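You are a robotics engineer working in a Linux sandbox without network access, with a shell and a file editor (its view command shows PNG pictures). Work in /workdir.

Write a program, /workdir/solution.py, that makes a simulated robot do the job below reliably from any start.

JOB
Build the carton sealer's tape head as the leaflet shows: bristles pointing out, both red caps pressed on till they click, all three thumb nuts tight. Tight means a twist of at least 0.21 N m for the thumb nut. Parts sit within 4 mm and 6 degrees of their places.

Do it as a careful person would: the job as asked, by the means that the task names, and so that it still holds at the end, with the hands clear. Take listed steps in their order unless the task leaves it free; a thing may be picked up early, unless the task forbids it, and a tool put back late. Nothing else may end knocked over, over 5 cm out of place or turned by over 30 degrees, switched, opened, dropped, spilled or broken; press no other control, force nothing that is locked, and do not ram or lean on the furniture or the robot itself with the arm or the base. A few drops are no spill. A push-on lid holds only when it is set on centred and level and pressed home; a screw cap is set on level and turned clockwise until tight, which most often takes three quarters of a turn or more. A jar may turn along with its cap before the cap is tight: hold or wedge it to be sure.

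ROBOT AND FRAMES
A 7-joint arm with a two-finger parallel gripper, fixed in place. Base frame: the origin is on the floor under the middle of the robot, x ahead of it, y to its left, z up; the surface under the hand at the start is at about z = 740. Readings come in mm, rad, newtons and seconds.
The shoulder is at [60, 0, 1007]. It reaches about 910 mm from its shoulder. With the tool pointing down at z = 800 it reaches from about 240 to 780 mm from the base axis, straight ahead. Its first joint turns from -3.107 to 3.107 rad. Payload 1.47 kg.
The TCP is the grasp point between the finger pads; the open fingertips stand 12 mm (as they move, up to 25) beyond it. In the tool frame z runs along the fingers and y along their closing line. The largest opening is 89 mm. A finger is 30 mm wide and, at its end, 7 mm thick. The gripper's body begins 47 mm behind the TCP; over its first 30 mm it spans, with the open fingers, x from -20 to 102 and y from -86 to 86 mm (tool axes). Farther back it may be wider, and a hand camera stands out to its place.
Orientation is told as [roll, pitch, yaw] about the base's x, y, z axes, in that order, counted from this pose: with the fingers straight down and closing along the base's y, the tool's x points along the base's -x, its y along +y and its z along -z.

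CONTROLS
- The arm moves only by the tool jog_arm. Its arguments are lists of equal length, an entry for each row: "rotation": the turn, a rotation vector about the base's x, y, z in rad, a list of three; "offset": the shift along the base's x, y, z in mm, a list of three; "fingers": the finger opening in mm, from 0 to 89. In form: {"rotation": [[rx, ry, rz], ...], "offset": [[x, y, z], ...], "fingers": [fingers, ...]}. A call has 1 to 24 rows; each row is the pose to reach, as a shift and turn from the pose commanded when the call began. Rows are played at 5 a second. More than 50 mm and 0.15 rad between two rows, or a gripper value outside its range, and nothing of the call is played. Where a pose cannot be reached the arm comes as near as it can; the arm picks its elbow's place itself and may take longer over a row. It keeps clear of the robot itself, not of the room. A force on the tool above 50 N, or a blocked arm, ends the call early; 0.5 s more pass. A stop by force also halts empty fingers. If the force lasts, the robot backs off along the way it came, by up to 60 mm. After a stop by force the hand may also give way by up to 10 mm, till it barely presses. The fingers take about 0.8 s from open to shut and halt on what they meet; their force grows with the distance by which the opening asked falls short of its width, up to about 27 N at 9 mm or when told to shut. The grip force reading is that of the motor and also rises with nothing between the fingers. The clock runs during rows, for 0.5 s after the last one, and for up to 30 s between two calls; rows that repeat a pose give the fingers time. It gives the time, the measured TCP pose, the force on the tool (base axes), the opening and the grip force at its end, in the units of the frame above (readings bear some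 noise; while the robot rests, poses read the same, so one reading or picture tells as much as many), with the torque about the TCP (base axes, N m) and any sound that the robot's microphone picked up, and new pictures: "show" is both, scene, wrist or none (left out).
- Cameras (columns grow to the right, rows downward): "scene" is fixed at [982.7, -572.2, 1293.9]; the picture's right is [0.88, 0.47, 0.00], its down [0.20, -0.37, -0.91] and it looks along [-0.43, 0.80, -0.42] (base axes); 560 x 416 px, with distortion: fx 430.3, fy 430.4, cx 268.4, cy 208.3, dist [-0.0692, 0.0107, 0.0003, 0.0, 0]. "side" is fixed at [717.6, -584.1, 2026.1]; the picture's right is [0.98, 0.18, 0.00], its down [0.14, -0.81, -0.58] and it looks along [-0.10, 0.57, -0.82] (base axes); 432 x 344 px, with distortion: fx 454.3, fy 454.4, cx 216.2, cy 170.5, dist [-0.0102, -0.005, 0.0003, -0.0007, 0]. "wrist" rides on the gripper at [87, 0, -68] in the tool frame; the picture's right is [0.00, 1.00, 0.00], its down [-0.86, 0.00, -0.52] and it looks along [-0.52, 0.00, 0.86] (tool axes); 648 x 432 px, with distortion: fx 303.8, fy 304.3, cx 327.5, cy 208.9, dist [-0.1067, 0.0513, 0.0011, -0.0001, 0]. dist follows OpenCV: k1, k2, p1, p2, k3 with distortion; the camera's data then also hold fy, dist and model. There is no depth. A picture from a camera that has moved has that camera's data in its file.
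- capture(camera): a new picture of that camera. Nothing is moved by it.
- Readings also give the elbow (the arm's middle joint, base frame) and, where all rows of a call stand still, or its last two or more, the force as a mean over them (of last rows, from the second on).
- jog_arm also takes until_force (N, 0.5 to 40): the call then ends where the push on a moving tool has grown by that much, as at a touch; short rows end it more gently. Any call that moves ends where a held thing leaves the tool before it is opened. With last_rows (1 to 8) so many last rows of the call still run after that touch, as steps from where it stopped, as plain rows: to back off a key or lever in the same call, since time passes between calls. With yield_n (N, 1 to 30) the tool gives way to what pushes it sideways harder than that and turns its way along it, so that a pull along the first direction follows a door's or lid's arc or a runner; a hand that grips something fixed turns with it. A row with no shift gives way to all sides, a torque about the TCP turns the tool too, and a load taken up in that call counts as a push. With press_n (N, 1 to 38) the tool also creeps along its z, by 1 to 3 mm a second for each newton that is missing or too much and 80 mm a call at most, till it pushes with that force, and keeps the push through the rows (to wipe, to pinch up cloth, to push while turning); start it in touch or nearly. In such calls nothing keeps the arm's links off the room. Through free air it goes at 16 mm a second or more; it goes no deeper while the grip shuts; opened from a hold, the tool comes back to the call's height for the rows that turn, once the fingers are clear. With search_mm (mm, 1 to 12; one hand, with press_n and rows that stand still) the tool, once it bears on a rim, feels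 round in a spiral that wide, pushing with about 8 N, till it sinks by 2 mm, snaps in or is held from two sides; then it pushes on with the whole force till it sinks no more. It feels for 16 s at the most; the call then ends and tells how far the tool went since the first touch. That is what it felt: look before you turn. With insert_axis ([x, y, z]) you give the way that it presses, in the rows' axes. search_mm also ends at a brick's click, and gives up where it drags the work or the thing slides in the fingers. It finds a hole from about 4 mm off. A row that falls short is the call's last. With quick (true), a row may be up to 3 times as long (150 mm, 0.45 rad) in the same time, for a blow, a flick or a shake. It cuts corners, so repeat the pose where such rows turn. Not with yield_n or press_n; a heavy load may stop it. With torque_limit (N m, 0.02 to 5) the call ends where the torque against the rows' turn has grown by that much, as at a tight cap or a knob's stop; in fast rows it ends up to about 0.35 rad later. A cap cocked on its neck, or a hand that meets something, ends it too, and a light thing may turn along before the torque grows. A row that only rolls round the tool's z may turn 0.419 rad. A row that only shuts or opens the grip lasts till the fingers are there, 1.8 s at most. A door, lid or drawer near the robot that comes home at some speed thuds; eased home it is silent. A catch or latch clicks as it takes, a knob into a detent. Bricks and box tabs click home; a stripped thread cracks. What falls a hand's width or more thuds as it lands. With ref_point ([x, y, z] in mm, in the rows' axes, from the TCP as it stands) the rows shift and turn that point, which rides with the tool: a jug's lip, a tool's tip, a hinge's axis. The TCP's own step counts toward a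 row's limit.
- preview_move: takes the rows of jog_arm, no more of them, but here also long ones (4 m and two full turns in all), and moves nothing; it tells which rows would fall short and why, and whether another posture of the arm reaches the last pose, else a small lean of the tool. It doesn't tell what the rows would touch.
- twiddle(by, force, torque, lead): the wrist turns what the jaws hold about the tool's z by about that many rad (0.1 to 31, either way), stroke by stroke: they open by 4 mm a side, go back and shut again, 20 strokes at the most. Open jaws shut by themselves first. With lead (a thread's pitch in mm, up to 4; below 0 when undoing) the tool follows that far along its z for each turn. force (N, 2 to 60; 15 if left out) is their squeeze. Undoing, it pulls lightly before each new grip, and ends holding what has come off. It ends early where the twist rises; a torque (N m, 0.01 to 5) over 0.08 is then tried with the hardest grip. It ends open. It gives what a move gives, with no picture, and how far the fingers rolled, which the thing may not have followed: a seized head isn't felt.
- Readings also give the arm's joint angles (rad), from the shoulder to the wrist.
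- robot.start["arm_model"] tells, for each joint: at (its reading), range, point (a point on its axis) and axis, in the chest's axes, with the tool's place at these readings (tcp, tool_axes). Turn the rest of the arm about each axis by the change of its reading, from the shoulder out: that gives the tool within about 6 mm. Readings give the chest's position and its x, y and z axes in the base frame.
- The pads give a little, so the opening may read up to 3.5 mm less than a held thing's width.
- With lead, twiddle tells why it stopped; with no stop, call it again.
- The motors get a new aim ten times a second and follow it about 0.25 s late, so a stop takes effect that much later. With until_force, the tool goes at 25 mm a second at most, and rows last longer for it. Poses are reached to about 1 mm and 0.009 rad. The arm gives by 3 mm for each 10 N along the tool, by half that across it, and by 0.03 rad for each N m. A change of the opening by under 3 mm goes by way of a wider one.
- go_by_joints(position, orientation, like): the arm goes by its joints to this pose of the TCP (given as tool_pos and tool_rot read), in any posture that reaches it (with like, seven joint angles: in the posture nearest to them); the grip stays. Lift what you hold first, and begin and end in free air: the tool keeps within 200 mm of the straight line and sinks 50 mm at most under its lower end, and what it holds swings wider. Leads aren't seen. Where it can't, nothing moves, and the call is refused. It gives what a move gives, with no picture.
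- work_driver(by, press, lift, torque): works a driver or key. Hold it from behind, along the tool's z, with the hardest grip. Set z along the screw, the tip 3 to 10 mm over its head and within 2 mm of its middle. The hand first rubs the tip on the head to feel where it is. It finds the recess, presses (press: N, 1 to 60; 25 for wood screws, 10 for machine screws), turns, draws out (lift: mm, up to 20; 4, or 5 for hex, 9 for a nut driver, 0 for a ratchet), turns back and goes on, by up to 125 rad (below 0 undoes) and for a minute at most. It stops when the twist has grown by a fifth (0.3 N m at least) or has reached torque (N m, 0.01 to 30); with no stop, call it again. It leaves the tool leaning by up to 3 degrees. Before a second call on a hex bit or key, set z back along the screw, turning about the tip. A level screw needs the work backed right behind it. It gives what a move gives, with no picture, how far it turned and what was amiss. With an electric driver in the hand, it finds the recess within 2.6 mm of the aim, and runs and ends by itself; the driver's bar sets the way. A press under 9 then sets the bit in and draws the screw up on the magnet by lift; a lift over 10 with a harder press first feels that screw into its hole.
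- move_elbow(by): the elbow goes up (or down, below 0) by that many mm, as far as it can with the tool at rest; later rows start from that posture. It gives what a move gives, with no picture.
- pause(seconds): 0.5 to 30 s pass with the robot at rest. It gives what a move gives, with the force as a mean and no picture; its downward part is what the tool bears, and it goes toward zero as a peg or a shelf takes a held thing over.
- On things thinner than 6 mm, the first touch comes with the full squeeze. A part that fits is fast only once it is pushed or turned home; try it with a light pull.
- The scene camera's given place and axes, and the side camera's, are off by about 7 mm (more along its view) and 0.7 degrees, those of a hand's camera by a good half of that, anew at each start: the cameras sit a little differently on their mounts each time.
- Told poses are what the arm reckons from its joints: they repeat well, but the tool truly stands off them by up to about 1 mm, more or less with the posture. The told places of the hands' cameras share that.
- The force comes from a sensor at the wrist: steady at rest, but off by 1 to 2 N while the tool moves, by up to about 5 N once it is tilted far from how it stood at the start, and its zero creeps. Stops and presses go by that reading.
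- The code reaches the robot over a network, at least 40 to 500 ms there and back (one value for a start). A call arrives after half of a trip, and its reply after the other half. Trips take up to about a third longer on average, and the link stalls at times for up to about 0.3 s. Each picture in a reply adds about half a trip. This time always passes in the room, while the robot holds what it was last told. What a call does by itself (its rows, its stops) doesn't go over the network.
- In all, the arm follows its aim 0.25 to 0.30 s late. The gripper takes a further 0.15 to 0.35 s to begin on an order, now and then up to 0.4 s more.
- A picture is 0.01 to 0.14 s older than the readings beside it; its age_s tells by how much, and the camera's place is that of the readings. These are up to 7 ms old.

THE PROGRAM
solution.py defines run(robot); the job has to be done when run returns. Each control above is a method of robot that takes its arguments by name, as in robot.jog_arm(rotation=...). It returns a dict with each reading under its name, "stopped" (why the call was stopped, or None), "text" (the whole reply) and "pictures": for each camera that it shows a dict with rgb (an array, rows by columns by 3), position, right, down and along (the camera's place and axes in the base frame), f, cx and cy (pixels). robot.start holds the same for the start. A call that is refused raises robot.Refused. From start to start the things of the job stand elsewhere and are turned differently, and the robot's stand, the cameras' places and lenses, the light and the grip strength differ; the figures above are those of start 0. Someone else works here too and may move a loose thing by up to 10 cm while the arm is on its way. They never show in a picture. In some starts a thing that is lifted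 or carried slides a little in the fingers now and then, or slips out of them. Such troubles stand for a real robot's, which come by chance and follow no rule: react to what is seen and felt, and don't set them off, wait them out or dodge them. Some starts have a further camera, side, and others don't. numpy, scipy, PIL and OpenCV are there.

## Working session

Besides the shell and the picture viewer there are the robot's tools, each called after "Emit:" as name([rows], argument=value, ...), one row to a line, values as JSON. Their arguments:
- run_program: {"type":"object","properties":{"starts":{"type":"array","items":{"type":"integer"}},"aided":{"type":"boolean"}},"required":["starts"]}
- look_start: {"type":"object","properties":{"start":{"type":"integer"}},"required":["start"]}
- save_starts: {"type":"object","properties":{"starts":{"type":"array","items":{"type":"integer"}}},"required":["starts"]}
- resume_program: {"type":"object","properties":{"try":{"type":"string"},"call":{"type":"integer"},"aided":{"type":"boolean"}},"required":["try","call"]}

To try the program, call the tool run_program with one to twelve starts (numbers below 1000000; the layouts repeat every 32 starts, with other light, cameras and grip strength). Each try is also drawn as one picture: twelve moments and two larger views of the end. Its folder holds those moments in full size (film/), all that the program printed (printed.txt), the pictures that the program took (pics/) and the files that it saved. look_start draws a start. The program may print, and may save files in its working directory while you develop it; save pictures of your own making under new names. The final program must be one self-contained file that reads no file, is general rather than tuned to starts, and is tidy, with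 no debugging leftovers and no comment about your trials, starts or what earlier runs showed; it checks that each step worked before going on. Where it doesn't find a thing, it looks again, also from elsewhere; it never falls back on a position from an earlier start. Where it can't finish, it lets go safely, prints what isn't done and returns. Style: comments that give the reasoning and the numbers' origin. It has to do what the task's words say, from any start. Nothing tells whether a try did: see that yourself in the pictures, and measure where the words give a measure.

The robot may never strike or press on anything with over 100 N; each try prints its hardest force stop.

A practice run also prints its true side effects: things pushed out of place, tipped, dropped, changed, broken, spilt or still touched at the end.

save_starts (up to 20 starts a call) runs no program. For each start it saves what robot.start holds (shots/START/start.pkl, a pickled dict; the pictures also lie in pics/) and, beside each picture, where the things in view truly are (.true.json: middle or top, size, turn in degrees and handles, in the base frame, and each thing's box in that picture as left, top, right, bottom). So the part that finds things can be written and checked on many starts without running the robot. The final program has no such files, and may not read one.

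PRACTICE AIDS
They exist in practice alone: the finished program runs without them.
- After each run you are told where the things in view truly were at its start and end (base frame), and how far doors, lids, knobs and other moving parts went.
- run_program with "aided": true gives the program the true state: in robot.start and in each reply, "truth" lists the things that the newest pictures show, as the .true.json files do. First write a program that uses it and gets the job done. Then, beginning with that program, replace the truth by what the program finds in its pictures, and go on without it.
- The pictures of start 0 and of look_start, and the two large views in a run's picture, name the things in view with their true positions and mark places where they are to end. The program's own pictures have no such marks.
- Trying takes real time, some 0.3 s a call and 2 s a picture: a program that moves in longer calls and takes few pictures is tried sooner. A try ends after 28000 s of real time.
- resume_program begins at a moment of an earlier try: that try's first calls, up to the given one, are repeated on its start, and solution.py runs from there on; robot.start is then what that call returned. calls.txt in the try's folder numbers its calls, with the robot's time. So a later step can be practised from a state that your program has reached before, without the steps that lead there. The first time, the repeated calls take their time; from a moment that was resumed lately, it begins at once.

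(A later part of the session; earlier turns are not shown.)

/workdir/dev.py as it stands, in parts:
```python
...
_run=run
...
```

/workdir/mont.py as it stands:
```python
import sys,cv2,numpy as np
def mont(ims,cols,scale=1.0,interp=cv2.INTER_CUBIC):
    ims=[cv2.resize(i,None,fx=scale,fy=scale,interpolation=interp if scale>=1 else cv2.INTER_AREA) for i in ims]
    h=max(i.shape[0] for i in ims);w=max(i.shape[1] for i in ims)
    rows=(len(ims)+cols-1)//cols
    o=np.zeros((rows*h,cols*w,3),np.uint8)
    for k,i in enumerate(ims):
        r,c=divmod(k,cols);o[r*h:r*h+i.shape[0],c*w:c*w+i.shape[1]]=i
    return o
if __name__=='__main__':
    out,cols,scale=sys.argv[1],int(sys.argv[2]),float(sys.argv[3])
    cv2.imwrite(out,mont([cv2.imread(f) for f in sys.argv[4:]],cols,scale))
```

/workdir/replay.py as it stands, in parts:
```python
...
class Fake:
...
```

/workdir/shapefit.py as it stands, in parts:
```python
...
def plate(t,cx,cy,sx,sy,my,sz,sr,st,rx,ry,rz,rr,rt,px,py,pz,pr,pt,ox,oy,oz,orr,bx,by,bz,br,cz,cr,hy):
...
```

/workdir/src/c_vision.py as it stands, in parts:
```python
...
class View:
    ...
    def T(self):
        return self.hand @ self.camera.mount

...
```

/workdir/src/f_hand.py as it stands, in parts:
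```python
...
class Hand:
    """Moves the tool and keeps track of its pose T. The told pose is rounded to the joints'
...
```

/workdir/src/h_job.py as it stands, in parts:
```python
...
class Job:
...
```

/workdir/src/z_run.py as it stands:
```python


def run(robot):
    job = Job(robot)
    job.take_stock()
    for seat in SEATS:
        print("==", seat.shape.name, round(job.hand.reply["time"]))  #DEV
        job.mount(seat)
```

Emit:
run_program(starts=[3,2,14,4])

```text
start 3: the program ran to its end; ended at 428 s after 199 calls; force stops 0; side effects: none; picture: runs/009_start3/film.png
truly, at the start (base frame, mm): tape head side plate middle [484.0, -65.0, 784.0], turned -95.0 degrees; black spacer middle [550.0, 293.0, 771.0], turned 13.0 degrees; black spacer middle [362.0, 247.0, 780.0], turned 91.0 degrees; black spacer middle [368.0, -1.0, 771.0], turned 8.0 degrees; white guide roller middle [667.0, 254.0, 767.0], turned 25.0 degrees; white guide roller middle [458.0, 165.0, 767.0], turned 15.0 degrees; knurled brass roller middle [588.0, 247.0, 767.0], turned -23.0 degrees; yellow swing arm middle [321.0, -542.0, 775.0], turned -12.0 degrees; orange rubber roller middle [239.0, 117.0, 765.0], turned 90.0 degrees; yellow swing arm middle [362.0, -259.0, 775.0], turned -84.0 degrees; orange rubber roller middle [405.0, 138.0, 774.0], turned -114.0 degrees; black link bar middle [278.0, -6.0, 759.0], turned -88.0 degrees; blue tape brush middle [328.0, -409.0, 770.0], turned -147.0 degrees; cover plate middle [548.0, -368.0, 772.0], turned -109.0 degrees; red retaining cap middle [571.0, 104.0, 748.0], turned 64.0 degrees; red retaining cap middle [632.0, 88.0, 748.0], turned -62.0 degrees
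truly, at the end (base frame, mm): tape head side plate middle [484.0, -65.0, 784.0], turned -95.0 degrees; black spacer middle [550.0, 293.0, 771.0], turned 13.0 degrees; black spacer middle [362.0, 247.0, 780.0], turned 91.0 degrees; black spacer middle [368.0, -1.0, 771.0], turned 8.0 degrees; white guide roller middle [519.0, -141.0, 782.0], turned -58.0 degrees; white guide roller middle [533.0, 3.0, 782.0], turned -7.0 degrees; knurled brass roller middle [352.0, -266.0, 767.0], turned -48.0 degrees; yellow swing arm middle [453.0, -131.0, 784.0], turned -149.0 degrees; orange rubber roller middle [414.0, -154.0, 782.0], turned 48.0 degrees; yellow swing arm middle [464.0, 5.0, 784.0], turned 139.0 degrees; orange rubber roller middle [431.0, 35.0, 782.0], turned -176.0 degrees; black link bar middle [452.0, -62.0, 760.0], turned -95.0 degrees; blue tape brush middle [424.0, -60.0, 779.0], turned -95.0 degrees; cover plate middle [548.0, -368.0, 772.0], turned -109.0 degrees; red retaining cap middle [430.0, 35.0, 816.0], turned 44.0 degrees; red retaining cap middle [414.0, -155.0, 816.0], turned -94.0 degrees
 0 -3]
176  error [-0.7 -0.1 0.8 -3 -2 3]
177 entry True -5.00 [2.4 -1.5 1.0]
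178 down -1.50 [3.5 -1.6 1.5] 
181   plate 0.89 [1.0 -1.6 0.9 1 -4 4]
181   arm 0.60 [-0.2 0.1 0.0 0 0 26]
181   arm 0.56 [0.3 0.3 -0.0 0 0 -16]
181 seated True 0.96 [1.6 -1.4 -1.1 3 3 0]
== brass roller 390
183 close look True [-0.3 -0.1 0.0 0 -0 0]
183 plan True [0.4 582.7 794.4 0 -0 -785] [-0.2 468.6 810.3 0 -0 0] 43.40 27.52 5.74
185 shut 25.90 25.40 27.70 [0.4 0.4 0.5]
186 gripped 0.95 [0.4 -0.0 0.2 3 -0 0]
189   held 0.99 [0.0 -0.0 -0.1 -0 -1 -0]
189   plate 0.30 [-0.6 0.2 -0.4 -0 1 11]
189   plate 0.72 [5.6 1.5 2.3 2 -1 3]
189   arm 0.28 [0.1 0.0 0.0 -0 -0 -2]
189   arm 0.40 [0.3 0.5 -0.0 0 -0 4]
189  error [-1.0 3.0 -17.5 -1 -3 14]
191   held 0.98 [-0.0 -0.0 -0.0 1 -1 0]
191   plate 0.31 [-0.2 -0.6 0.0 0 -0 -26]
191   plate 0.54 [10.9 -1.8 1.6 0 1 3]
191 TROUBLE [-0.1 466.1 871.9 2 1 6] 412.10
brass roller: the side plate is not where it was
194 set down [0 0 -0.5 0 0 0] 
n
    self.line_up(seat)
    ~~~~~~~~~~~~^^^^^^
  File "solution.py", line 1329, in line_up
    self.sight_head(view)
    ~~~~~~~~~~~~~~~^^^^^^
  File "solution.py", line 1303, in sight_head
    raise Trouble("the side plate is not where it was")
<run_path>.Trouble: the side plate is not where it was

During handling of the above exception, another exception occurred:

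Traceback (most recent call last):
  File "solution.py", line 1527, in run
    try: _run(r)
         ~~~~^^^
  File "solution.py", line 1497, in run
    job.mount(seat)
    ~~~~~~~~~^^^^^^
  File "solution.py", line 1488, in mount
    self.look_again(seat.shape, setbacks % 3 == 0)
    ~~~~~~~~~~~~~~~^^^^^^^^^^^^^^^^^^^^^^^^^^^^^^^
  File "solution.py", line 1457, in look_again
    views = self.views_round(self.hand.T[:3, 3])
  File "solution.py", line 1143, in views_round
    return self.views_from([unpolar(bearing + aside / near, near - back, 930, 0, tilt - back / 350)
           ~~~~~~~~~~~~~~~^^^^^^^^^^^^^^^^^^^^^^^^^^^^^^^^^^^^^^^^^^^^^^^^^^^^^^^^^^^^^^^^^^^^^^^^^
  File "solution.py", line 1127, in views_from
    self.travel(within_reach(T), OPEN)
    ~~~~~~~~~~~^^^^^^^^^^^^^^^^^^^^^^^
  File "solution.py", line 1119, in travel
    raise Trouble(hand.stopped or "the arm fell short on its way")
<run_path>.Trouble: the arm fell short on its way

calls 200 time 428.0 cpu 87

start 2: the program ran to its end; ended at 915 s after 423 calls; force stops 0; side effects: none; picture: runs/009_start2/film.png
truly, at the start (base frame, mm): tape head side plate middle [519.0, 21.0, 784.0], turned -90.0 degrees; black spacer middle [338.0, 335.0, 771.0], turned -44.0 degrees; black spacer middle [305.0, 118.0, 771.0], turned -131.0 degrees; black spacer middle [394.0, 130.0, 771.0], turned -105.0 degrees; white guide roller middle [640.0, 229.0, 767.0], turned 140.0 degrees; white guide roller middle [512.0, 494.0, 767.0], turned -51.0 degrees; knurled brass roller middle [410.0, 81.0, 767.0], turned 175.0 degrees; yellow swing arm middle [371.0, -435.0, 775.0], turned -116.0 degrees; orange rubber roller middle [323.0, 202.0, 758.0], turned 85.0 degrees; yellow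 swing arm middle [427.0, -229.0, 775.0], turned -27.0 degrees; orange rubber roller middle [320.0, 404.0, 765.0], turned 151.0 degrees; black link bar middle [345.0, 24.0, 759.0], turned -91.0 degrees; blue tape brush middle [402.0, -141.0, 770.0], turned 21.0 degrees; cover plate middle [602.0, -444.0, 756.0], turned -30.0 degrees; red retaining cap middle [576.0, 353.0, 748.0], turned -130.0 degrees; red retaining cap middle [572.0, 270.0, 748.0], turned -170.0 degrees
truly, at the end (base frame, mm): tape head side plate middle [527.0, 24.0, 784.0], turned -86.0 degrees; black spacer middle [338.0, 335.0, 771.0], turned -44.0 degrees; black spacer middle [305.0, 118.0, 771.0], turned -131.0 degrees; black spacer middle [394.0, 130.0, 771.0], turned -105.0 degrees; white guide roller middle [574.0, -45.0, 782.0], turned 166.0 degrees; white guide roller middle [562.0, 99.0, 782.0], turned -39.0 degrees; knurled brass roller middle [412.0, -254.0, 767.0], turned 165.0 degrees; yellow swing arm middle [505.0, -46.0, 784.0], turned -141.0 degrees; orange rubber roller middle [470.0, -74.0, 782.0], turned 41.0 degrees; yellow swing arm middle [495.0, 89.0, 784.0], turned 149.0 degrees; orange rubber roller middle [457.0, 112.0, 782.0], turned 114.0 degrees; black link bar middle [493.0, 21.0, 760.0], turned -86.0 degrees; blue tape brush middle [466.0, 19.0, 779.0], turned -86.0 degrees; cover plate middle [602.0, -444.0, 756.0], turned -30.0 degrees; red retaining cap middle [470.0, -74.0, 816.0], turned 165.0 degrees; red retaining cap middle [457.0, 112.0, 816.0], turned -178.0 degrees
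d 0.95 [0.1 -0.6 0.4 1 -4 0]
339   held 0.97 [0.1 -0.0 -0.1 -0 -0 0]
339   plate 0.28 [-0.7 -2.2 -0.1 0 -0 51]
339   plate 0.38 [-23.1 5.3 0.1 0 -0 8]
339 TROUBLE [0.0 520.7 879.7 0 3 -1048] 752.40
brass roller: the side plate is not where it was
342 set down [0 0 -0.5 0 0 -0] 
352 close look True [0.1 -0.2 0.0 -0 -0 0]
352 plan True [-0.6 428.6 794.0 0 -0 -0] [0.0 520.1 801.3 0 -0 -1047] 43.40 30.00 8.98
354 shut 25.90 25.40 23.90 [-0.3 -0.5 0.4]
355 gripped 0.98 [0.3 -0.2 0.5 -3 -3 0]
358   held 0.98 [0.0 0.1 -0.1 -1 -1 0]
358   plate 0.24 [-0.9 -1.3 0.1 -0 0 46]
358   plate 0.38 [-23.3 6.1 0.1 0 -0 3]
358 TROUBLE [0.0 520.3 880.0 1 0 -1046] 790.50
brass roller: the side plate is not where it was
361 set down [0 0 -0.5 0 0 -0] 
371 close look True [-0.7 0.7 0.0 -0 -0 0]
371 plan True [-0.6 426.3 794.0 0 -0 -0] [0.0 520.1 801.3 0 -0 -1047] 43.40 30.00 8.98
373 shut 25.90 25.40 23.70 [-0.3 -0.3 0.2]
374 gripped 0.98 [0.3 -0.2 0.4 -0 -3 -0]
377   held 0.97 [0.0 0.1 -0.1 -1 -1 0]
377   plate 0.24 [-0.7 -1.9 -0.1 0 -0 20]
377   plate 0.33 [-23.4 4.9 0.1 -0 -0 15]
377 TROUBLE [0.0 520.0 879.9 -4 0 -1048] 827.60
brass roller: the side plate is not where it was
380 set down [0 0 -0.5 -0 -0 -0] 
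412 close look True [-0.5 -0.2 0.0 -0 -0 0]
412 plan True [-0.6 427.0 794.0 0 -0 -0] [0.0 546.5 797.0 0 -0 -524] 43.40 30.00 12.37
414 shut 25.60 25.40 24.30 [0.1 -0.5 0.1]
415 gripped 0.99 [0.3 0.0 0.6 0 -7 -0]
418   held 0.19 [0.1 0.1 0.2 1 -2 -0]
418   SLID 1.01 [-5.8 0.0 0.9 0 -152 0]
418   plate 0.27 [-0.8 0.6 0.1 1 -0 -0]
418   plate 0.27 [-10.4 14.4 -0.3 0 -0 -5]
418 TROUBLE [0.0 547.1 876.0 -2 5 -521] 902.10
brass roller: the side plate is not where it was
421 set down [-0.7 -0.9 3.0 -1 -1 -2] stopped in row 7: the force on the tool 
Traceback (most recent call last):
  File "solution.py", line 1527, in run
    try: _run(r)
         ~~~~^^^
  File "solution.py", line 1497, in run
    job.mount(seat)
    ~~~~~~~~~^^^^^^
  File "solution.py", line 1478, in mount
    self.fit_on(seat)
    ~~~~~~~~~~~^^^^^^
  File "solution.py", line 1412, in fit_on
    self.thread_on(seat)
    ~~~~~~~~~~~~~~^^^^^^
  File "solution.py", line 1342, in thread_on
    self.line_up(seat)
    ~~~~~~~~~~~~^^^^^^
  File "solution.py", line 1329, in line_up
    self.sight_head(view)
    ~~~~~~~~~~~~~~~^^^^^^
  File "solution.py", line 1303, in sight_head
    raise Trouble("the side plate is not where it was")
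<run_path>.Trouble: the side plate is not where it was

calls 424 time 914.8 cpu 202

start 14: the program ran to its end; ended at 395 s after 170 calls; force stops 0; side effects: none; picture: runs/009_start14/film.png
truly, at the start (base frame, mm): tape head side plate middle [634.0, 185.0, 784.0], turned 142.0 degrees; black spacer middle [433.0, 409.0, 771.0], turned -161.0 degrees; black spacer middle [105.0, 450.0, 771.0], turned 64.0 degrees; black spacer middle [436.0, 53.0, 771.0], turned -55.0 degrees; white guide roller middle [283.0, 239.0, 767.0], turned -93.0 degrees; white guide roller middle [550.0, 394.0, 767.0], turned -129.0 degrees; knurled brass roller middle [192.0, 412.0, 776.0], turned -129.0 degrees; yellow swing arm middle [664.0, -127.0, 775.0], turned -119.0 degrees; orange rubber roller middle [462.0, 652.0, 765.0], turned 138.0 degrees; yellow swing arm middle [614.0, -7.0, 775.0], turned -26.0 degrees; orange rubber roller middle [339.0, 178.0, 765.0], turned -22.0 degrees; black link bar middle [492.0, 115.0, 759.0], turned -80.0 degrees; blue tape brush middle [749.0, -58.0, 770.0], turned 164.0 degrees; cover plate middle [913.0, 23.0, 771.0], turned -7.0 degrees; red retaining cap middle [181.0, 503.0, 748.0], turned -117.0 degrees; red retaining cap middle [419.0, 532.0, 748.0], turned 141.0 degrees
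truly, at the end (base frame, mm): tape head side plate middle [634.0, 185.0, 784.0], turned 142.0 degrees; black spacer middle [433.0, 409.0, 771.0], turned -161.0 degrees; black spacer middle [105.0, 450.0, 771.0], turned 64.0 degrees; black spacer middle [436.0, 53.0, 771.0], turned -55.0 degrees; white guide roller middle [283.0, 239.0, 767.0], turned -93.0 degrees; white guide roller middle [550.0, 394.0, 767.0], turned -129.0 degrees; knurled brass roller middle [192.0, 412.0, 776.0], turned -129.0 degrees; yellow swing arm middle [597.0, 248.0, 784.0], turned 88.0 degrees; orange rubber roller middle [462.0, 652.0, 765.0], turned 138.0 degrees; yellow swing arm middle [704.0, 164.0, 784.0], turned 17.0 degrees; orange rubber roller middle [339.0, 178.0, 765.0], turned -22.0 degrees; black link bar middle [492.0, 111.0, 759.0], turned -83.0 degrees; blue tape brush middle [749.0, -58.0, 770.0], turned 164.0 degrees; cover plate middle [913.0, 23.0, 771.0], turned -7.0 degrees; red retaining cap middle [181.0, 503.0, 748.0], turned -117.0 degrees; red retaining cap middle [419.0, 532.0, 748.0], turned 141.0 degrees
-2 4]
 52  error [0.4 -0.5 -20.1 -2 -5 -4]
 54   held 0.89 [-0.1 0.0 0.0 2 -1 -2]
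 54   plate 0.86 [-0.1 -0.3 0.0 -0 -0 -1]
 54   arm 0.92 [0.0 0.1 -0.0 1 -2 -0]
 54  error [-0.7 -0.7 0.1 -2 4 2]
 56   held 0.91 [-0.1 -0.0 0.0 1 -1 -2]
 56   plate 0.86 [0.1 -0.1 -0.3 -0 1 1]
 56   arm 0.92 [-0.1 -0.0 -0.0 -0 -0 -1]
 56  error [1.0 -0.0 -0.3 -4 -4 -7]
 58   held 0.87 [-0.0 -0.0 -0.0 0 -1 -1]
 58   plate 0.86 [0.2 0.4 0.1 0 0 -0]
 58   arm 0.85 [0.0 -0.0 0.0 1 -0 1]
 58  error [-0.3 0.2 0.6 -2 5 -1]
 59 entry True -5.00 [-0.1 -0.2 -1.3]
 60 down -1.50 [-0.9 -0.5 2.6] 
 63   plate 0.88 [-0.3 -0.3 0.1 0 0 1]
 63   arm 0.90 [-0.0 0.1 -0.0 1 0 -1]
 63 seated True 0.85 [0.7 0.0 0.3 4 -4 14]
== link bar 165
 65 close look True [-0.3 -0.6 -0.0 0 0 -1]
 65 plan True [0.1 445.5 781.5 0 0 -1506] [0.3 669.6 782.4 0 -0 -915] 33.80 1.39 3.32
 67 shut 16.00 15.80 28.10 [0.2 0 0]
 68 gripped 0.91 [0.2 0.0 -0.3 -6 -1 6]
 70 TROUBLE [0.2 517.4 871.2 3 4 -1318] 180.70
link bar: stopped in row 7: the held thing left the tool; the commanded pose is now the measured one
  found: [('link ba', 492, 111, 758, 0.81)]
 80 close look True [-0.7 0.6 0.0 0 0 -2]
 80 TROUBLE [0.1 456.4 838.9 4 175 -1549] 201.10
link bar: the fingers cannot get at it
 89 close look True [0.0 0.0 0.0 0 0 1]
 89 TROUBLE [0.1 455.3 839.5 3 174 -1556] 222.00
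link bar: the fingers cannot get at it
120 close look True [-0.1 0.0 0.0 0 0 -1]
120 TROUBLE [0.1 455.4 838.8 -0 172 -1557] 284.20
link bar: the fingers cannot get at it
129 close look True [0.1 -0.0 0.0 0 0 0]
129 TROUBLE [0.1 455.8 839.3 4 178 -1555] 306.00
link bar: the fingers cannot get at it
138 close look True [0.1 -0.2 0.0 0 0 -0]
138 TROUBLE [0.1 456.0 838.7 1 175 -1552] 327.30
link bar: the fingers cannot get at it
169 close look True [0.1 0.2 0.0 0 0 0]
169 TROUBLE [0.1 456.1 839.4 3 176 -1554] 389.00
link bar: the fingers cannot get at it
Traceback (most recent call last):
  File "solution.py", line 1527, in run
    try: _run(r)
         ~~~~^^^
  File "solution.py", line 1497, in run
    job.mount(seat)
    ~~~~~~~~~^^^^^^
  File "solution.py", line 1477, in mount
    if self.take(seat):
       ~~~~~~~~~^^^^^^
  File "solution.py", line 1209, in take
    thing, plan, for_seat = self.choose(seat)
                            ~~~~~~~~~~~^^^^^^
  File "solution.py", line 1194, in choose
    raise Trouble("the fingers cannot get at it" if things else "none is in sight")
<run_path>.Trouble: the fingers cannot get at it

calls 171 time 395.1 cpu 87

start 4: the program ran to its end; ended at 722 s after 348 calls; force stops 0; side effects: none; picture: runs/009_start4/film.png
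truly, at the start (base frame, mm): tape head side plate middle [531.0, -114.0, 784.0], turned 34.0 degrees; black spacer middle [414.0, 175.0, 780.0], turned 176.0 degrees; black spacer middle [312.0, 157.0, 771.0], turned -22.0 degrees; black spacer middle [415.0, 99.0, 780.0], turned 107.0 degrees; white guide roller middle [373.0, 110.0, 776.0], turned -79.0 degrees; white guide roller middle [313.0, 289.0, 767.0], turned 159.0 degrees; knurled brass roller middle [461.0, 163.0, 776.0], turned 104.0 degrees; yellow swing arm middle [412.0, -388.0, 775.0], turned -137.0 degrees; orange rubber roller middle [409.0, 344.0, 765.0], turned 175.0 degrees; yellow swing arm middle [363.0, -517.0, 775.0], turned -91.0 degrees; orange rubber roller middle [313.0, -1.0, 765.0], turned 37.0 degrees; black link bar middle [342.0, -240.0, 759.0], turned -92.0 degrees; blue tape brush middle [314.0, -641.0, 770.0], turned 138.0 degrees; cover plate middle [571.0, -437.0, 772.0], turned 95.0 degrees; red retaining cap middle [645.0, 61.0, 748.0], turned -130.0 degrees; red retaining cap middle [542.0, 171.0, 748.0], turned -77.0 degrees
truly, at the end (base frame, mm): tape head side plate middle [531.0, -114.0, 784.0], turned 34.0 degrees; black spacer middle [414.0, 175.0, 780.0], turned 176.0 degrees; black spacer middle [312.0, 157.0, 771.0], turned -22.0 degrees; black spacer middle [415.0, 99.0, 780.0], turned 107.0 degrees; white guide roller middle [448.0, -120.0, 782.0], turned -100.0 degrees; white guide roller middle [568.0, -39.0, 782.0], turned 150.0 degrees; knurled brass roller middle [388.0, -440.0, 767.0], turned 95.0 degrees; yellow swing arm middle [490.0, -174.0, 784.0], turned -91.0 degrees; orange rubber roller middle [644.0, -114.0, 782.0], turned 120.0 degrees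; yellow swing arm middle [602.0, -98.0, 784.0], turned -21.0 degrees; orange rubber roller middle [490.0, -218.0, 782.0], turned 11.0 degrees; black link bar middle [551.0, -142.0, 760.0], turned 34.0 degrees; blue tape brush middle [566.0, -165.0, 779.0], turned 35.0 degrees; cover plate middle [571.0, -437.0, 772.0], turned 95.0 degrees; red retaining cap middle [490.0, -219.0, 816.0], turned -163.0 degrees; red retaining cap middle [644.0, -114.0, 816.0], turned -107.0 degrees
6 794.0 0 -0 0] [-0.2 452.8 807.6 0 -0 0] 43.40 30.00 10.53
260 shut 25.60 25.40 27.90 [0 0.2 0]
261 gripped 0.99 [0.3 0.4 0.5 3 -4 0]
264   held 0.99 [0.1 -0.1 -0.1 -0 0 -0]
264   plate 0.42 [-0.0 -1.0 -0.1 -0 0 -13]
264   plate 0.39 [1.0 -0.5 -0.4 1 -0 -12]
264 TROUBLE [-0.2 451.8 885.7 -2 5 5] 560.20
brass roller: the side plate is not where it was
267 set down [0 0 -0.5 -0 0 0] 
277 close look True [0.8 0.9 0.0 -0 -0 0]
277 plan True [-0.9 557.4 794.0 0 -0 -0] [-0.2 452.8 807.6 0 -0 -0] 43.40 30.00 10.53
279 shut 26.00 25.40 27.60 [-0.3 -0.5 -0.1]
280 gripped 0.99 [0.4 -0.1 0.5 -3 -3 0]
283   held 0.97 [0.1 -0.0 -0.1 0 1 -0]
283   plate 0.38 [-0.3 -1.1 -0.1 -0 -0 -16]
283   plate 0.33 [-11.6 -6.2 0.1 0 1 7]
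283 TROUBLE [-0.2 452.0 886.1 1 4 0] 598.40
brass roller: the side plate is not where it was
286 set down [0 0 -0.5 -0 0 -0] 
296 close look True [0.5 1.2 0.0 -0 -0 0]
296 plan True [-0.9 526.0 794.0 0 -0 0] [-0.2 452.8 807.6 0 -0 -0] 43.40 30.00 10.53
298 shut 25.60 25.40 27.70 [0 -0.7 -0.3]
299 gripped 0.99 [0.4 0.0 0.5 -4 -3 0]
302   held 0.97 [0.1 -0.1 -0.1 0 1 -0]
302   plate 0.42 [-0.4 -0.9 -0.1 -0 0 -16]
302   plate 0.31 [-12.3 -6.6 -0.3 1 1 2]
302 TROUBLE [-0.2 452.1 885.8 5 7 -1] 635.70
brass roller: the side plate is not where it was
305 set down [0 0 -0.5 -0 0 -0] 
337 close look True [0.8 0.6 0.0 -0 -0 0]
337 plan True [-0.9 552.0 794.0 0 -0 -0] [-0.2 451.9 806.7 0 -0 -0] 43.40 30.00 9.25
339 shut 26.00 25.40 28.30 [-0.2 0.6 -0.3]
340 gripped 1.00 [0.1 -0.7 0.5 -2 -4 0]
343   held 0.98 [0.0 0.0 -0.1 1 0 -0]
343   plate 0.37 [1.6 1.6 0.2 -0 1 7]
343   plate 0.39 [2.2 1.8 -0.3 -0 -0 8]
343 TROUBLE [-0.2 451.4 885.8 1 2 -3] 710.40
brass roller: the side plate is not where it was
346 set down [0 0 -0.5 0 0 -0] 
Traceback (most recent call last):
  File "solution.py", line 1527, in run
    try: _run(r)
         ~~~~^^^
  File "solution.py", line 1497, in run
    job.mount(seat)
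    ~~~~~~~~~^^^^^^
  File "solution.py", line 1478, in mount
    self.fit_on(seat)
    ~~~~~~~~~~~^^^^^^
  File "solution.py", line 1412, in fit_on
    self.thread_on(seat)
    ~~~~~~~~~~~~~~^^^^^^
  File "solution.py", line 1342, in thread_on
    self.line_up(seat)
    ~~~~~~~~~~~~^^^^^^
  File "solution.py", line 1329, in line_up
    self.sight_head(view)
    ~~~~~~~~~~~~~~~^^^^^^
  File "solution.py", line 1303, in sight_head
    raise Trouble("the side plate is not where it was")
<run_path>.Trouble: the side plate is not where it was

calls 349 time 722.1 cpu 137
```

```bash
cd /workdir; cat replay.py pv.py lib.py; sed -n 1,400p runs/009_start2/printed.txt | cut -c1-150 | awk 'NR>12 && NR<260' | grep -v -E "^ *[0-9]+   (held|arm|plate)" 
```

```text
"""replay.py rundir : runs the current src on the logged replies (as long as the calls agree by name)"""
from lib import *
import lib
class Refused(Exception): pass
class End(Exception): pass
class Fake:
    Refused=Refused
    def __init__(s,d,stop=None):
        s.L=pickle.load(open(d+'/log.pkl','rb'));s.F=sorted(glob.glob(d+'/pics/*_wrist.png'),key=lambda f:int(os.path.basename(f).split('_')[0]));s.i=0;s.p=0;s.start=s.L[0][2];s.stop=stop
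    def __getattr__(s,n):
        def call(**k):
            s.i+=1;lib._N[0]=s.i
            if s.i>=len(s.L) or s.L[s.i][0]!=n or s.i==s.stop: raise End(s.i,n)
            o=s.L[s.i][2]
            if isinstance(o,str): raise Refused(o)
            if o.get('pictures',{}).get('wrist'):
                s.p+=1;o=dict(o,pictures={'wrist':dict(o['pictures']['wrist'],rgb=cv2.imread(s.F[s.p])[:,:,::-1].copy())})
            return o
        return call
exec(open('/workdir/src/z_run.py').read(),lib.__dict__);exec(open('/workdir/dev.py').read(),lib.__dict__)
if __name__=='__main__': lib._run(Fake(sys.argv[1]))
"""pv.py out cols rundir call[:x0,y0,x1,y1,scale] ... : montage of the wrist pictures taken at these calls"""
import sys,pickle,glob,os,cv2
from mont import mont
def files(d):
    L=pickle.load(open(d+'/log.pkl','rb'));F=sorted(glob.glob(d+'/pics/*_wrist.png'),key=lambda f:int(os.path.basename(f).split('_')[0]))
    return dict(zip([i for i,l in enumerate(L) if isinstance(l[2],dict) and l[2].get('pictures',{}).get('wrist')],F))
if __name__=='__main__':
    O=[];crop=(0,0,648,432,1)
    for a in sys.argv[3:]:
        if a.startswith('runs'): F=files(a)
        elif ',' in a: crop=eval(a)
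        else:
            k=max(i for i in F if i<=int(a));im=cv2.resize(cv2.imread(F[k])[crop[1]:crop[3],crop[0]:crop[2]],None,fx=crop[4],fy=crop[4],interpolation=cv2.INTER_CUBIC)
            O.append(cv2.putText(im,str(k),(3,15),0,.5,(255,255,0)))
    cv2.imwrite(sys.argv[1],mont(O,int(sys.argv[2])))
import glob,json,pickle,sys,time,os
for _f in sorted(glob.glob('/workdir/src/[a-y]_*.py')): exec(compile(open(_f).read(),_f,'exec'))
from mont import mont
from tr import truth
np.set_printoptions(precision=2,suppress=True,linewidth=170)
def pic(f):
    p=json.load(open(f.replace('.png','.json')));p['rgb']=cv2.imread(f)[:,:,::-1].copy();return p
PAL=np.array([(128,0,128),(60,110,60),(220,220,220),(0,0,0),(0,220,255),(0,120,255),(0,0,200),(255,80,0),(90,140,180)],'u1')
def overlay(v,things,s=1):
    im=cv2.resize(np.clip(v.rgb,0,255).astype('u1')[:,:,::-1],None,fx=s,fy=s,interpolation=cv2.INTER_CUBIC).copy()
    for t in things:
        for p in v.visible_edges(t,things)[1]: cv2.circle(im,tuple(((p+.5)*s).astype(int)),0,(255,0,255),1+(s>2))
    return im
TN={'tape head side plate':PLATE,'black spacer':SPACER,'white guide roller':GUIDE,'knurled brass roller':BRASS,'yellow swing arm':ARM,'orange rubber roller':RUBBER,'black link bar':LINK,'blue tape brush':BRUSH,'cover plate':COVER,'red retaining cap':CAP}
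 31 close look True [-0.1 -0.0 -0.0 0 0 -1]
 31 plan True [-0.6 388.3 800.4 -0 0 -785] [0.1 474.6 808.6 0 0 1514] 40 29.08 9.23
 33 shut 21.60 22 24.10 [0.2 -0.1 0.1]
 34 gripped 0.88 [-0.2 0.4 -0.2 1 -3 -2]
 38  error [0.9 0.9 -19.4 6 -2 -2]
 40  error [0.1 -0.6 -0.2 -6 3 -3]
 41 entry True -5.00 [-0.2 0.3 -1.2]
 42 down -1.50 [-1.6 -0.4 2.6] 
 45 seated True 0.96 [0.3 -0.0 -0.2 3 -2 1]
== swing arm 122
 47 close look True [0.4 0.4 -0.0 0 0 -4]
 47 plan True [-0.9 514.6 800.5 0 0 1047] [-0.0 470.6 808.9 -1 2 -290] 40 30.00 8.88
 49 shut 22.00 22 23.80 [0.2 0.2 0.5]
 50 gripped 0.88 [-0.6 0.0 -0.2 1 2 3]
 51 TROUBLE [-0.9 514.2 830.5 0 -1 1051] 136.80
swing arm: it slipped out of the fingers
  found: [('swing a', 372, -434, 774, 0.93)]
 61 close look True [0.1 0.1 -0.0 0 -0 -4]
 61 plan True [-0.9 515.4 800.5 0 0 262] [-0.0 470.6 808.9 -1 2 -1054] 40 30.00 9.16
 63 shut 21.60 22 23.80 [0.1 0.1 0.1]
 64 gripped 0.91 [0.3 0.3 -0.3 1 1 -0]
 67  error [0.6 0.1 -20.6 -1 1 -11]
 69  error [-0.6 0.8 -0.0 2 -5 5]
 71  error [-0.1 -0.5 -0.0 -3 4 -5]
 72 entry True -5.00 [0.4 0.3 -1.1]
 73 down 0.39 [-0.3 -0.1 0.5] stopped in row 13: the force on the tool
 76 seated True 0.91 [0.2 -0.4 -0.1 1 2 -4]
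== link bar 183
 78 close look True [-0.1 -0.3 -0.0 -0 0 -1]
 78 plan True [-0.1 286.7 781.5 -0 -0 -1448] [-0.1 428.1 781.8 -0 0 -1467] 33.80 1.52 2.75
 80 shut 16.00 15.80 24.20 [0.2 -0.2 0.3]
 81 gripped 0.89 [-0.2 0.5 -0.1 0 0 -5]
 84  error [0.3 -0.6 -20.1 -2 3 -6]
 86  error [0.1 -0.1 -0.6 -2 3 -6]
 87 entry True -5.00 [-0.1 -0.1 -0.5]
 88 down 5.00 [0.2 -0.2 -0.3] 
 91 seated True 0.94 [0.5 -0.2 -0.4 -0 1 -1]
== tape brush 208
 94 close look True [-0.2 0.1 -0.0 -0 -0 -10]
 94 plan True [-0.4 363.3 803.0 -0 -0 2311] [0.1 409.1 811.3 -1 1 -57] 61.80 26.36 11.42
 96 shut 43.90 43.80 23.80 [0.1 0 -0.1]
 97 gripped 0.95 [0.5 -0.6 -0.3 -4 -2 -2]
100  error [0.7 -0.4 -19.7 1 -1 -7]
102  error [-0.7 0.1 -0.2 1 -1 0]
103 entry True -5.00 [0.3 -0.2 -0.3]
104 down -1.50 [-0.9 -0.2 3.1] 
107 seated True 0.96 [-0.3 0.4 -0.3 2 0 -0]
== orange roller 241
109 close look True [0.4 0.0 0.0 -0 -0 -0]
109 plan True [1.0 481.5 789.8 0 -0 262] [0.3 413.4 806.3 0 -0 262] 54 14.33 11.16
111 shut 35.30 36 23.80 [-0.3 -0.3 0]
112 gripped 0.89 [0.2 -0.1 -0.1 -6 1 -0]
115  error [0.4 0.2 -20.4 1 -1 -3]
117  error [-0.1 -0.3 0.3 0 -0 -4]
118 entry True -5.00 [-0.1 -0.1 -0.2]
119 down 0.53 [-0.3 -0.4 0.1] stopped in row 13: the force on the tool
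122 seated True 0.94 [0.8 0.4 1.2 -1 7 0]
== orange roller 273
124 close look True [-0.4 0.4 0.0 0 0 13]
124 plan False [0.6 339.3 772.2 288 328 -720] [-0.6 440.2 775.4 -168 -1122 -148] 54 9.76 17.32
126 shut 35.30 36 23.70 [0.1 -0.3 0]
127 gripped 0.92 [0.3 -0.7 -0.0 -1 -8 3]
132 set down [0 0 -0.5 -0 -0 -0] 
136 close look True [-0.3 -0.9 0.0 0 -0 -0]
136 plan True [-0.6 454.7 789.4 0 -0 -0] [-0.2 402.9 806.1 0 -0 785] 54 30.00 17.02
138 shut 36.00 36 23.90 [-0.1 0.1 -0.1]
139 gripped 0.93 [0.1 -0.1 0.3 2 5 0]
142  error [-0.0 1.0 -20.0 1 -4 4]
144  error [-0.1 -0.3 -0.2 1 -2 -6]
145 entry True -5.00 [0.1 -0.1 -1.0]
146 down 0.54 [0.2 0 1.0] stopped in row 13: the force on the tool
149 seated True 0.92 [0.2 0.4 0.6 -3 2 0]
== red cap 331
151 close look True [-0.0 -0.2 0.0 0 -0 0]
151 plan True [0.5 578.9 767.6 0 -0 785] [0.3 413.3 834.8 0 -0 785] 35.80 18.35 2.44
153 shut 18.00 17.80 24.00 [0 0 0.3]
154 gripped 0.83 [0.1 -0.4 0.1 -0 0 0]
157  error [0.4 0.4 -20.5 1 -9 -1]
159  error [0.7 -0.7 0.9 4 3 -0]
161  error [0.1 0.0 -0.2 -3 -1 -0]
162 entry True -5.00 [0.1 -0.4 -0.2]
163 SOUND heard snap
163 down -2.40 [-2.6 -0.8 5.8] 
166 seated True 0.92 [-0.1 -0.1 0.4 0 -1 -0]
== red cap 360
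168 close look True [-0.3 -0.3 0.0 -0 -0 0]
168 plan True [0.6 625.4 767.6 0 -0 0] [-0.2 403.3 834.7 0 -0 0] 35.80 27.36 2.44
170 shut 0.00 17.80 18.40 [0.3 -0.7 0.1]
170 TROUBLE [0.6 625.4 767.6 0 -0 0] 371.40
red cap: the fingers shut to 0 mm, not 18
  gone: red cap [576. 353. 748.] 0.0
  found: [('red cap', 581, 262, 748, 0.94)]
180 close look True [0.2 -0.2 0.0 0 -0 0]
180 plan True [0.5 583.8 767.6 0 -0 1047] [-0.2 403.3 834.7 0 -0 524] 35.80 12.04 2.52
182 shut 17.60 17.80 23.90 [0.2 -0.5 -0.2]
183 gripped 0.94 [-0.4 -0.1 0.1 -0 -0 0]
186  error [0.1 0.4 -20.6 4 -0 -5]
188  error [0.6 -0.2 0.3 4 -2 4]
189 entry True -5.00 [-0.2 -0.3 -0.3]
190 SOUND heard snap
190 down 0.54 [-0.2 -0.2 1.2] stopped in row 6: the force on the tool 
193 seated True 0.85 [-0.3 0.3 0.4 -0 -1 0]
== white roller 409
195 close look True [-0.1 -0.3 0.0 0 0 -0]
195 plan True [0.4 623.6 794.5 0 -0 524] [0.2 510.0 809.4 0 -0 785] 40 20.74 10.08
197 shut 22.00 22 24.20 [0.3 -0.4 0.2]
198 gripped 0.91 [0.2 0.4 -0.1 0 1 0]
200 SOUND heard thud
200 TROUBLE [0.2 509.1 890.3 3 3 787] 427.50
white roller: stopped in row 9: the held thing left the tool; the commanded pose is now the measured one
  found: [('white r', 578, 187, 751, 0.96)]
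210 close look True [0.3 -0.1 -0.0 0 0 -0]
210 plan True [0.8 670.3 794.5 0 -0 0] [0.2 510.0 809.4 0 -0 785] 40 30.00 10.08
212 shut 21.60 22 23.70 [0.1 -0.4 -0.1]
213 gripped 0.85 [-0.5 0.3 0.0 0 0 -0]
216  error [-0.6 0.2 -19.9 -0 4 4]
218  error [0.6 -0.2 -0.2 -1 3 -4]
219 entry True -5.00 [-0.2 -0.5 -0.2]
220 down -1.50 [-2.1 -0.8 3.8] 
223 seated True 0.99 [-0.2 0.4 0.2 2 1 -0]
== white roller 476
225 close look True [-0.1 0.1 0.0 0 0 -1]
225 plan False [0.3 561.5 769.3 -368 -694 -487] [-0.7 454.5 769.3 -59 -783 -75] 40 1.24 30.00
227 shut 21.20 22 23.70 [-0.1 -0.3 -0.6]
228 gripped 0.75 [0.8 -0.3 -0.0 0 2 20]
233 set down [0.0 0 -0.5 -0 -0 0] 
237 close look True [-1.4 -0.1 0.0 -0 -0 -8]
237 plan True [-0.7 420.9 766.1 -93 -1078 -86] [-0.1 517.0 802.0 -238 427 509] 40 13.52 7.67
239 shut 21.20 22 23.90 [0.1 -0.4 -0.2]
240 gripped 0.84 [-0.3 0.2 0.3 3 3 -1]
243  error [-0.3 0.5 -20.7 -1 3 -1]
245  error [0.1 -0.6 -0.2 -1 2 -1]
246 entry True -5.00 [2.3 0.6 0.7]
247 down 1.33 [0.8 -0.2 0.9] stopped in row 12: the force on the tool
250 seated True 0.48 [-2.5 0.9 0.4 2 2 0]
```

```bash
cd /workdir; cat > dbg.py <<'EOF'
"""dbg.py rundir call : replays up to that call and pickles nothing; import and use job_at(rundir, call)"""
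from replay import *
import lib
def job_at(d,call,quiet=True):
    f=Fake(d,stop=call+1);J=[]
    old=lib.Job.__init__
    def init(s,r): old(s,r);J.append(s)
    lib.Job.__init__=init
    V=[];ol=lib.Hand.look
    def look(s): v=ol(s);V.append((f.i,v));return v
    lib.Hand.look=look
    import io,contextlib
    try:
        with contextlib.redirect_stdout(io.StringIO() if quiet else sys.stdout): lib._run(f)
    except End as e: print('end',e)
    finally: lib.Job.__init__=old;lib.Hand.look=ol
    return J[0],dict(V)
EOF
export OMP_NUM_THREADS=1 OPENBLAS_NUM_THREADS=1
python3 pv.py v/a.png 2 runs/009_start3 181 189 191 runs/009_start4 264 runs/009_start2 250 258; grep -n -A14 "^246 entry" runs/009_start2/printed.txt | cut -c1-150; grep -E "plate" runs/009_start4/printed.txt | cut -c1-100 | head -60
```

```text
252:246 entry True -5.00 [2.3 0.6 0.7]
253-247 down 1.33 [0.8 -0.2 0.9] stopped in row 12: the force on the tool
254-250   plate 0.87 [-1.4 0.1 -0.4 -0 1 -5]
255-250   arm 0.87 [-0.3 -0.8 -0.0 4 -4 -3]
256-250   arm 0.44 [0.1 -0.2 0.0 1 -1 -43]
257-250 seated True 0.48 [-2.5 0.9 0.4 2 2 0]
258-252   plate 0.74 [-3.7 3.2 -1.3 1 1 -2]
259-252   arm 0.46 [0.1 0.4 0.0 1 -0 -2]
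260-252   arm 0.62 [0.4 -0.8 -0.0 1 -1 -12]
261-252 seated True 0.48 [-0.1 1.3 0.6 -3 -0 -0]
262-== brass roller 582
263-254 close look True [-0.1 -0.0 0.0 -0 0 0]
264-254 plan True [0.2 359.2 794.4 0 -0 -1571] [0.0 504.1 803.3 0 -0 -1309] 43.40 9.05 10.65
265-256 shut 25.20 25.40 24.30 [0.5 -0.4 -0.2]
266-257 gripped 0.94 [-0.2 -0.5 0.3 -1 0 0]
 36   plate 0.95 [-0.2 -0.1 0.2 1 0 -2]
 38   plate 0.94 [-0.1 -0.2 -0.0 -0 0 -0]
 43   plate 0.93 [-0.1 0.4 -0.0 -0 -0 0]
 51   plate 0.94 [-0.1 -0.2 -0.1 -0 0 2]
 53   plate 0.94 [-0.0 0.0 -0.0 -1 -0 0]
 58   plate 0.94 [-0.1 -0.2 0.2 -0 1 -1]
 68   plate 0.95 [-0.2 -0.0 0.0 -1 -1 1]
 70   plate 0.95 [0.2 -0.0 0.1 0 -0 0]
 75   plate 0.94 [-0.1 -0.2 -0.2 -0 0 -0]
 83   plate 0.94 [0.4 0.3 -0.0 -0 0 0]
 85   plate 0.91 [0.3 0.3 0.0 -0 0 0]
 90   plate 0.96 [-0.3 -0.3 0.1 0 -0 -1]
 99   plate 0.95 [0.1 0.4 -0.1 0 -1 -1]
101   plate 0.92 [-0.2 0.2 0.2 0 -0 1]
106   plate 0.91 [0.3 -0.1 0.1 0 -0 -0]
115   plate 1.00 [-0.2 -0.7 -0.1 0 0 0]
117   plate 0.99 [-0.1 -0.0 -0.1 -0 1 -1]
122   plate 0.97 [-0.2 0.1 0.1 -0 1 1]
130   plate 0.97 [0.5 0.5 0.1 1 -0 0]
132   plate 0.96 [-0.1 0.1 0.2 0 0 -0]
137   plate 0.96 [0.2 -0.0 -0.3 0 0 0]
145   plate 0.96 [-0.1 -0.6 0.2 -1 1 1]
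147   plate 0.97 [0.0 -0.3 0.0 -0 0 0]
149   plate 0.99 [-0.2 0.3 0.0 -0 0 0]
154   plate 0.98 [0.0 -0.1 -0.2 -0 -0 0]
162   plate 0.92 [0.1 0.5 -0.4 0 -1 -2]
164   plate 0.89 [-0.3 -0.2 -0.0 -0 -0 1]
169   plate 0.90 [-0.1 -0.0 0.0 -1 0 0]
177   plate 0.97 [-0.2 -0.4 0.2 1 0 -1]
179   plate 0.94 [-0.0 -0.4 -0.3 2 0 0]
184   plate 0.96 [-0.7 -1.0 -0.2 1 1 3]
221   plate 0.65 [0.4 3.2 -2.7 -2 1 6]
223   plate 0.23 [1.0 -0.5 0.6 1 1 5]
223   plate 0.51 [-3.9 6.4 0.5 -1 3 -2]
brass roller: the side plate is not where it was
264   plate 0.42 [-0.0 -1.0 -0.1 -0 0 -13]
264   plate 0.39 [1.0 -0.5 -0.4 1 -0 -12]
brass roller: the side plate is not where it was
283   plate 0.38 [-0.3 -1.1 -0.1 -0 -0 -16]
283   plate 0.33 [-11.6 -6.2 0.1 0 1 7]
brass roller: the side plate is not where it was
302   plate 0.42 [-0.4 -0.9 -0.1 -0 0 -16]
302   plate 0.31 [-12.3 -6.6 -0.3 1 1 2]
brass roller: the side plate is not where it was
343   plate 0.37 [1.6 1.6 0.2 -0 1 7]
343   plate 0.39 [2.2 1.8 -0.3 -0 -0 8]
brass roller: the side plate is not where it was
    raise Trouble("the side plate is not where it was")
<run_path>.Trouble: the side plate is not where it was
```

View /workdir/v/a.png

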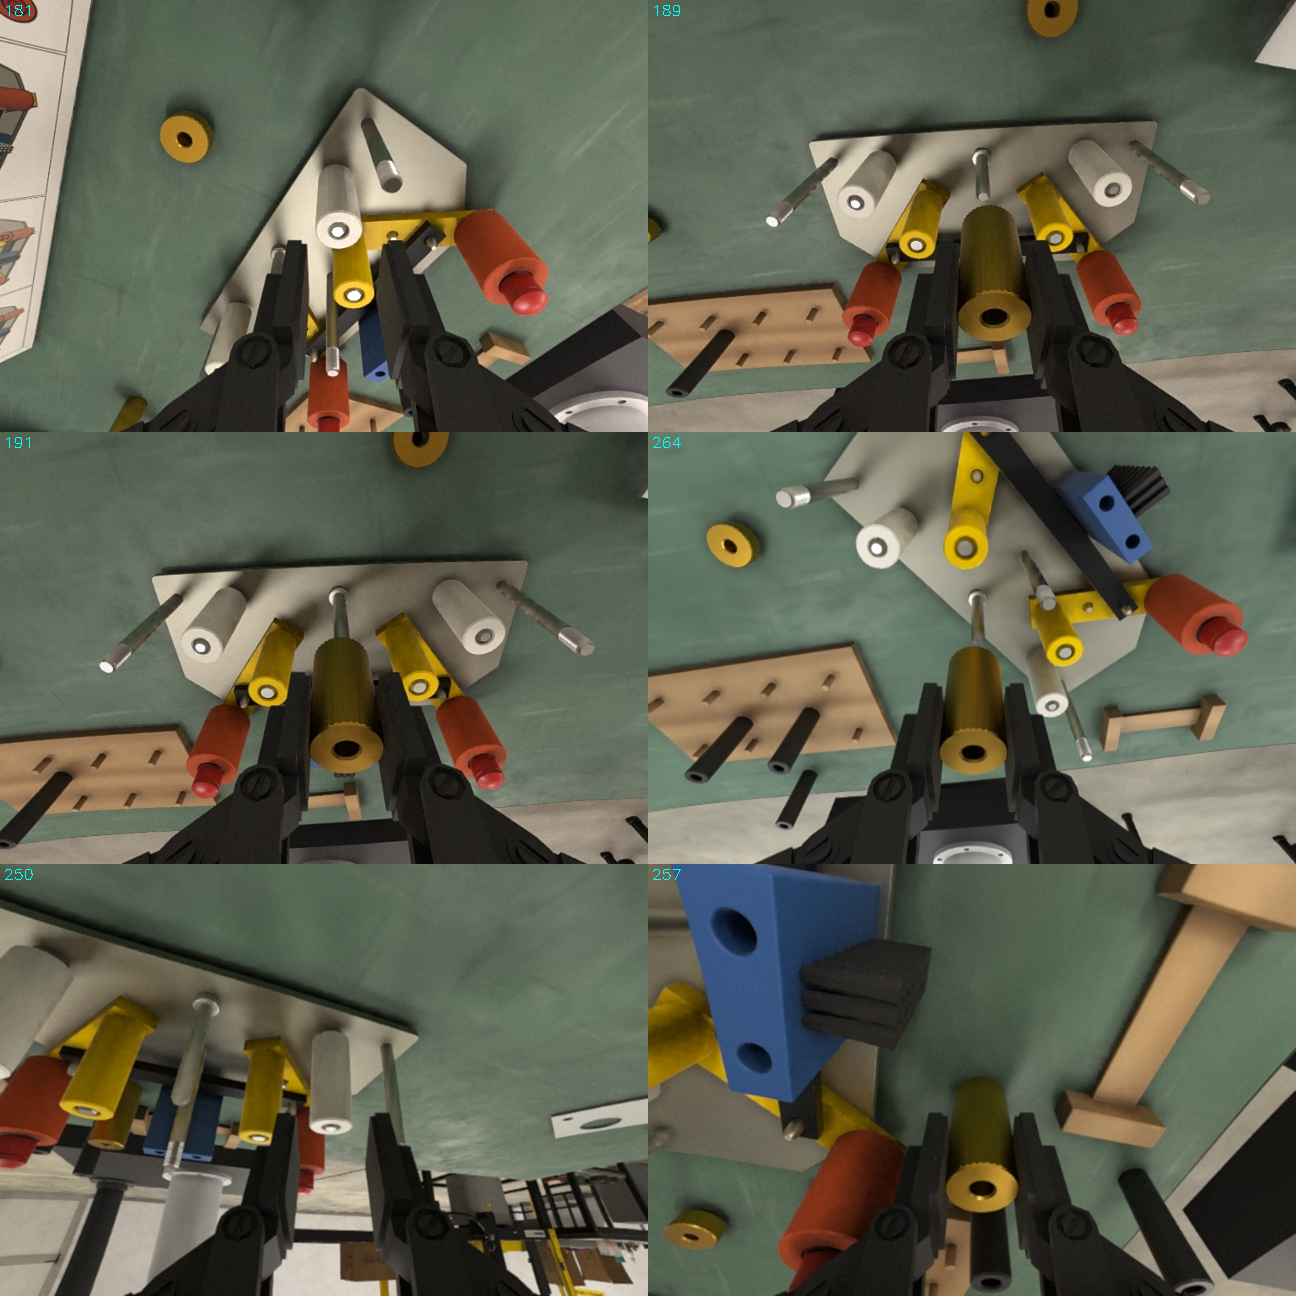

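```bash
cd /workdir; export OMP_NUM_THREADS=1 OPENBLAS_NUM_THREADS=1; cat > /tmp/t.py <<'EOF'
import sys; sys.path.insert(0,'/workdir')
from dbg import *
j,V=job_at('runs/009_start3',189)
R=j.plate.T[:3,:3];print((R@R.T-np.eye(3))*1000)
EOF
time python3 /tmp/t.py
```

```text
end (190, 'jog_arm')
[[-448.03   39.17   24.5 ]
 [  39.17 -211.22    3.97]
 [  24.5     3.97  -51.51]]
real	1m30.160s
user	1m29.160s
sys	0m0.443s
```

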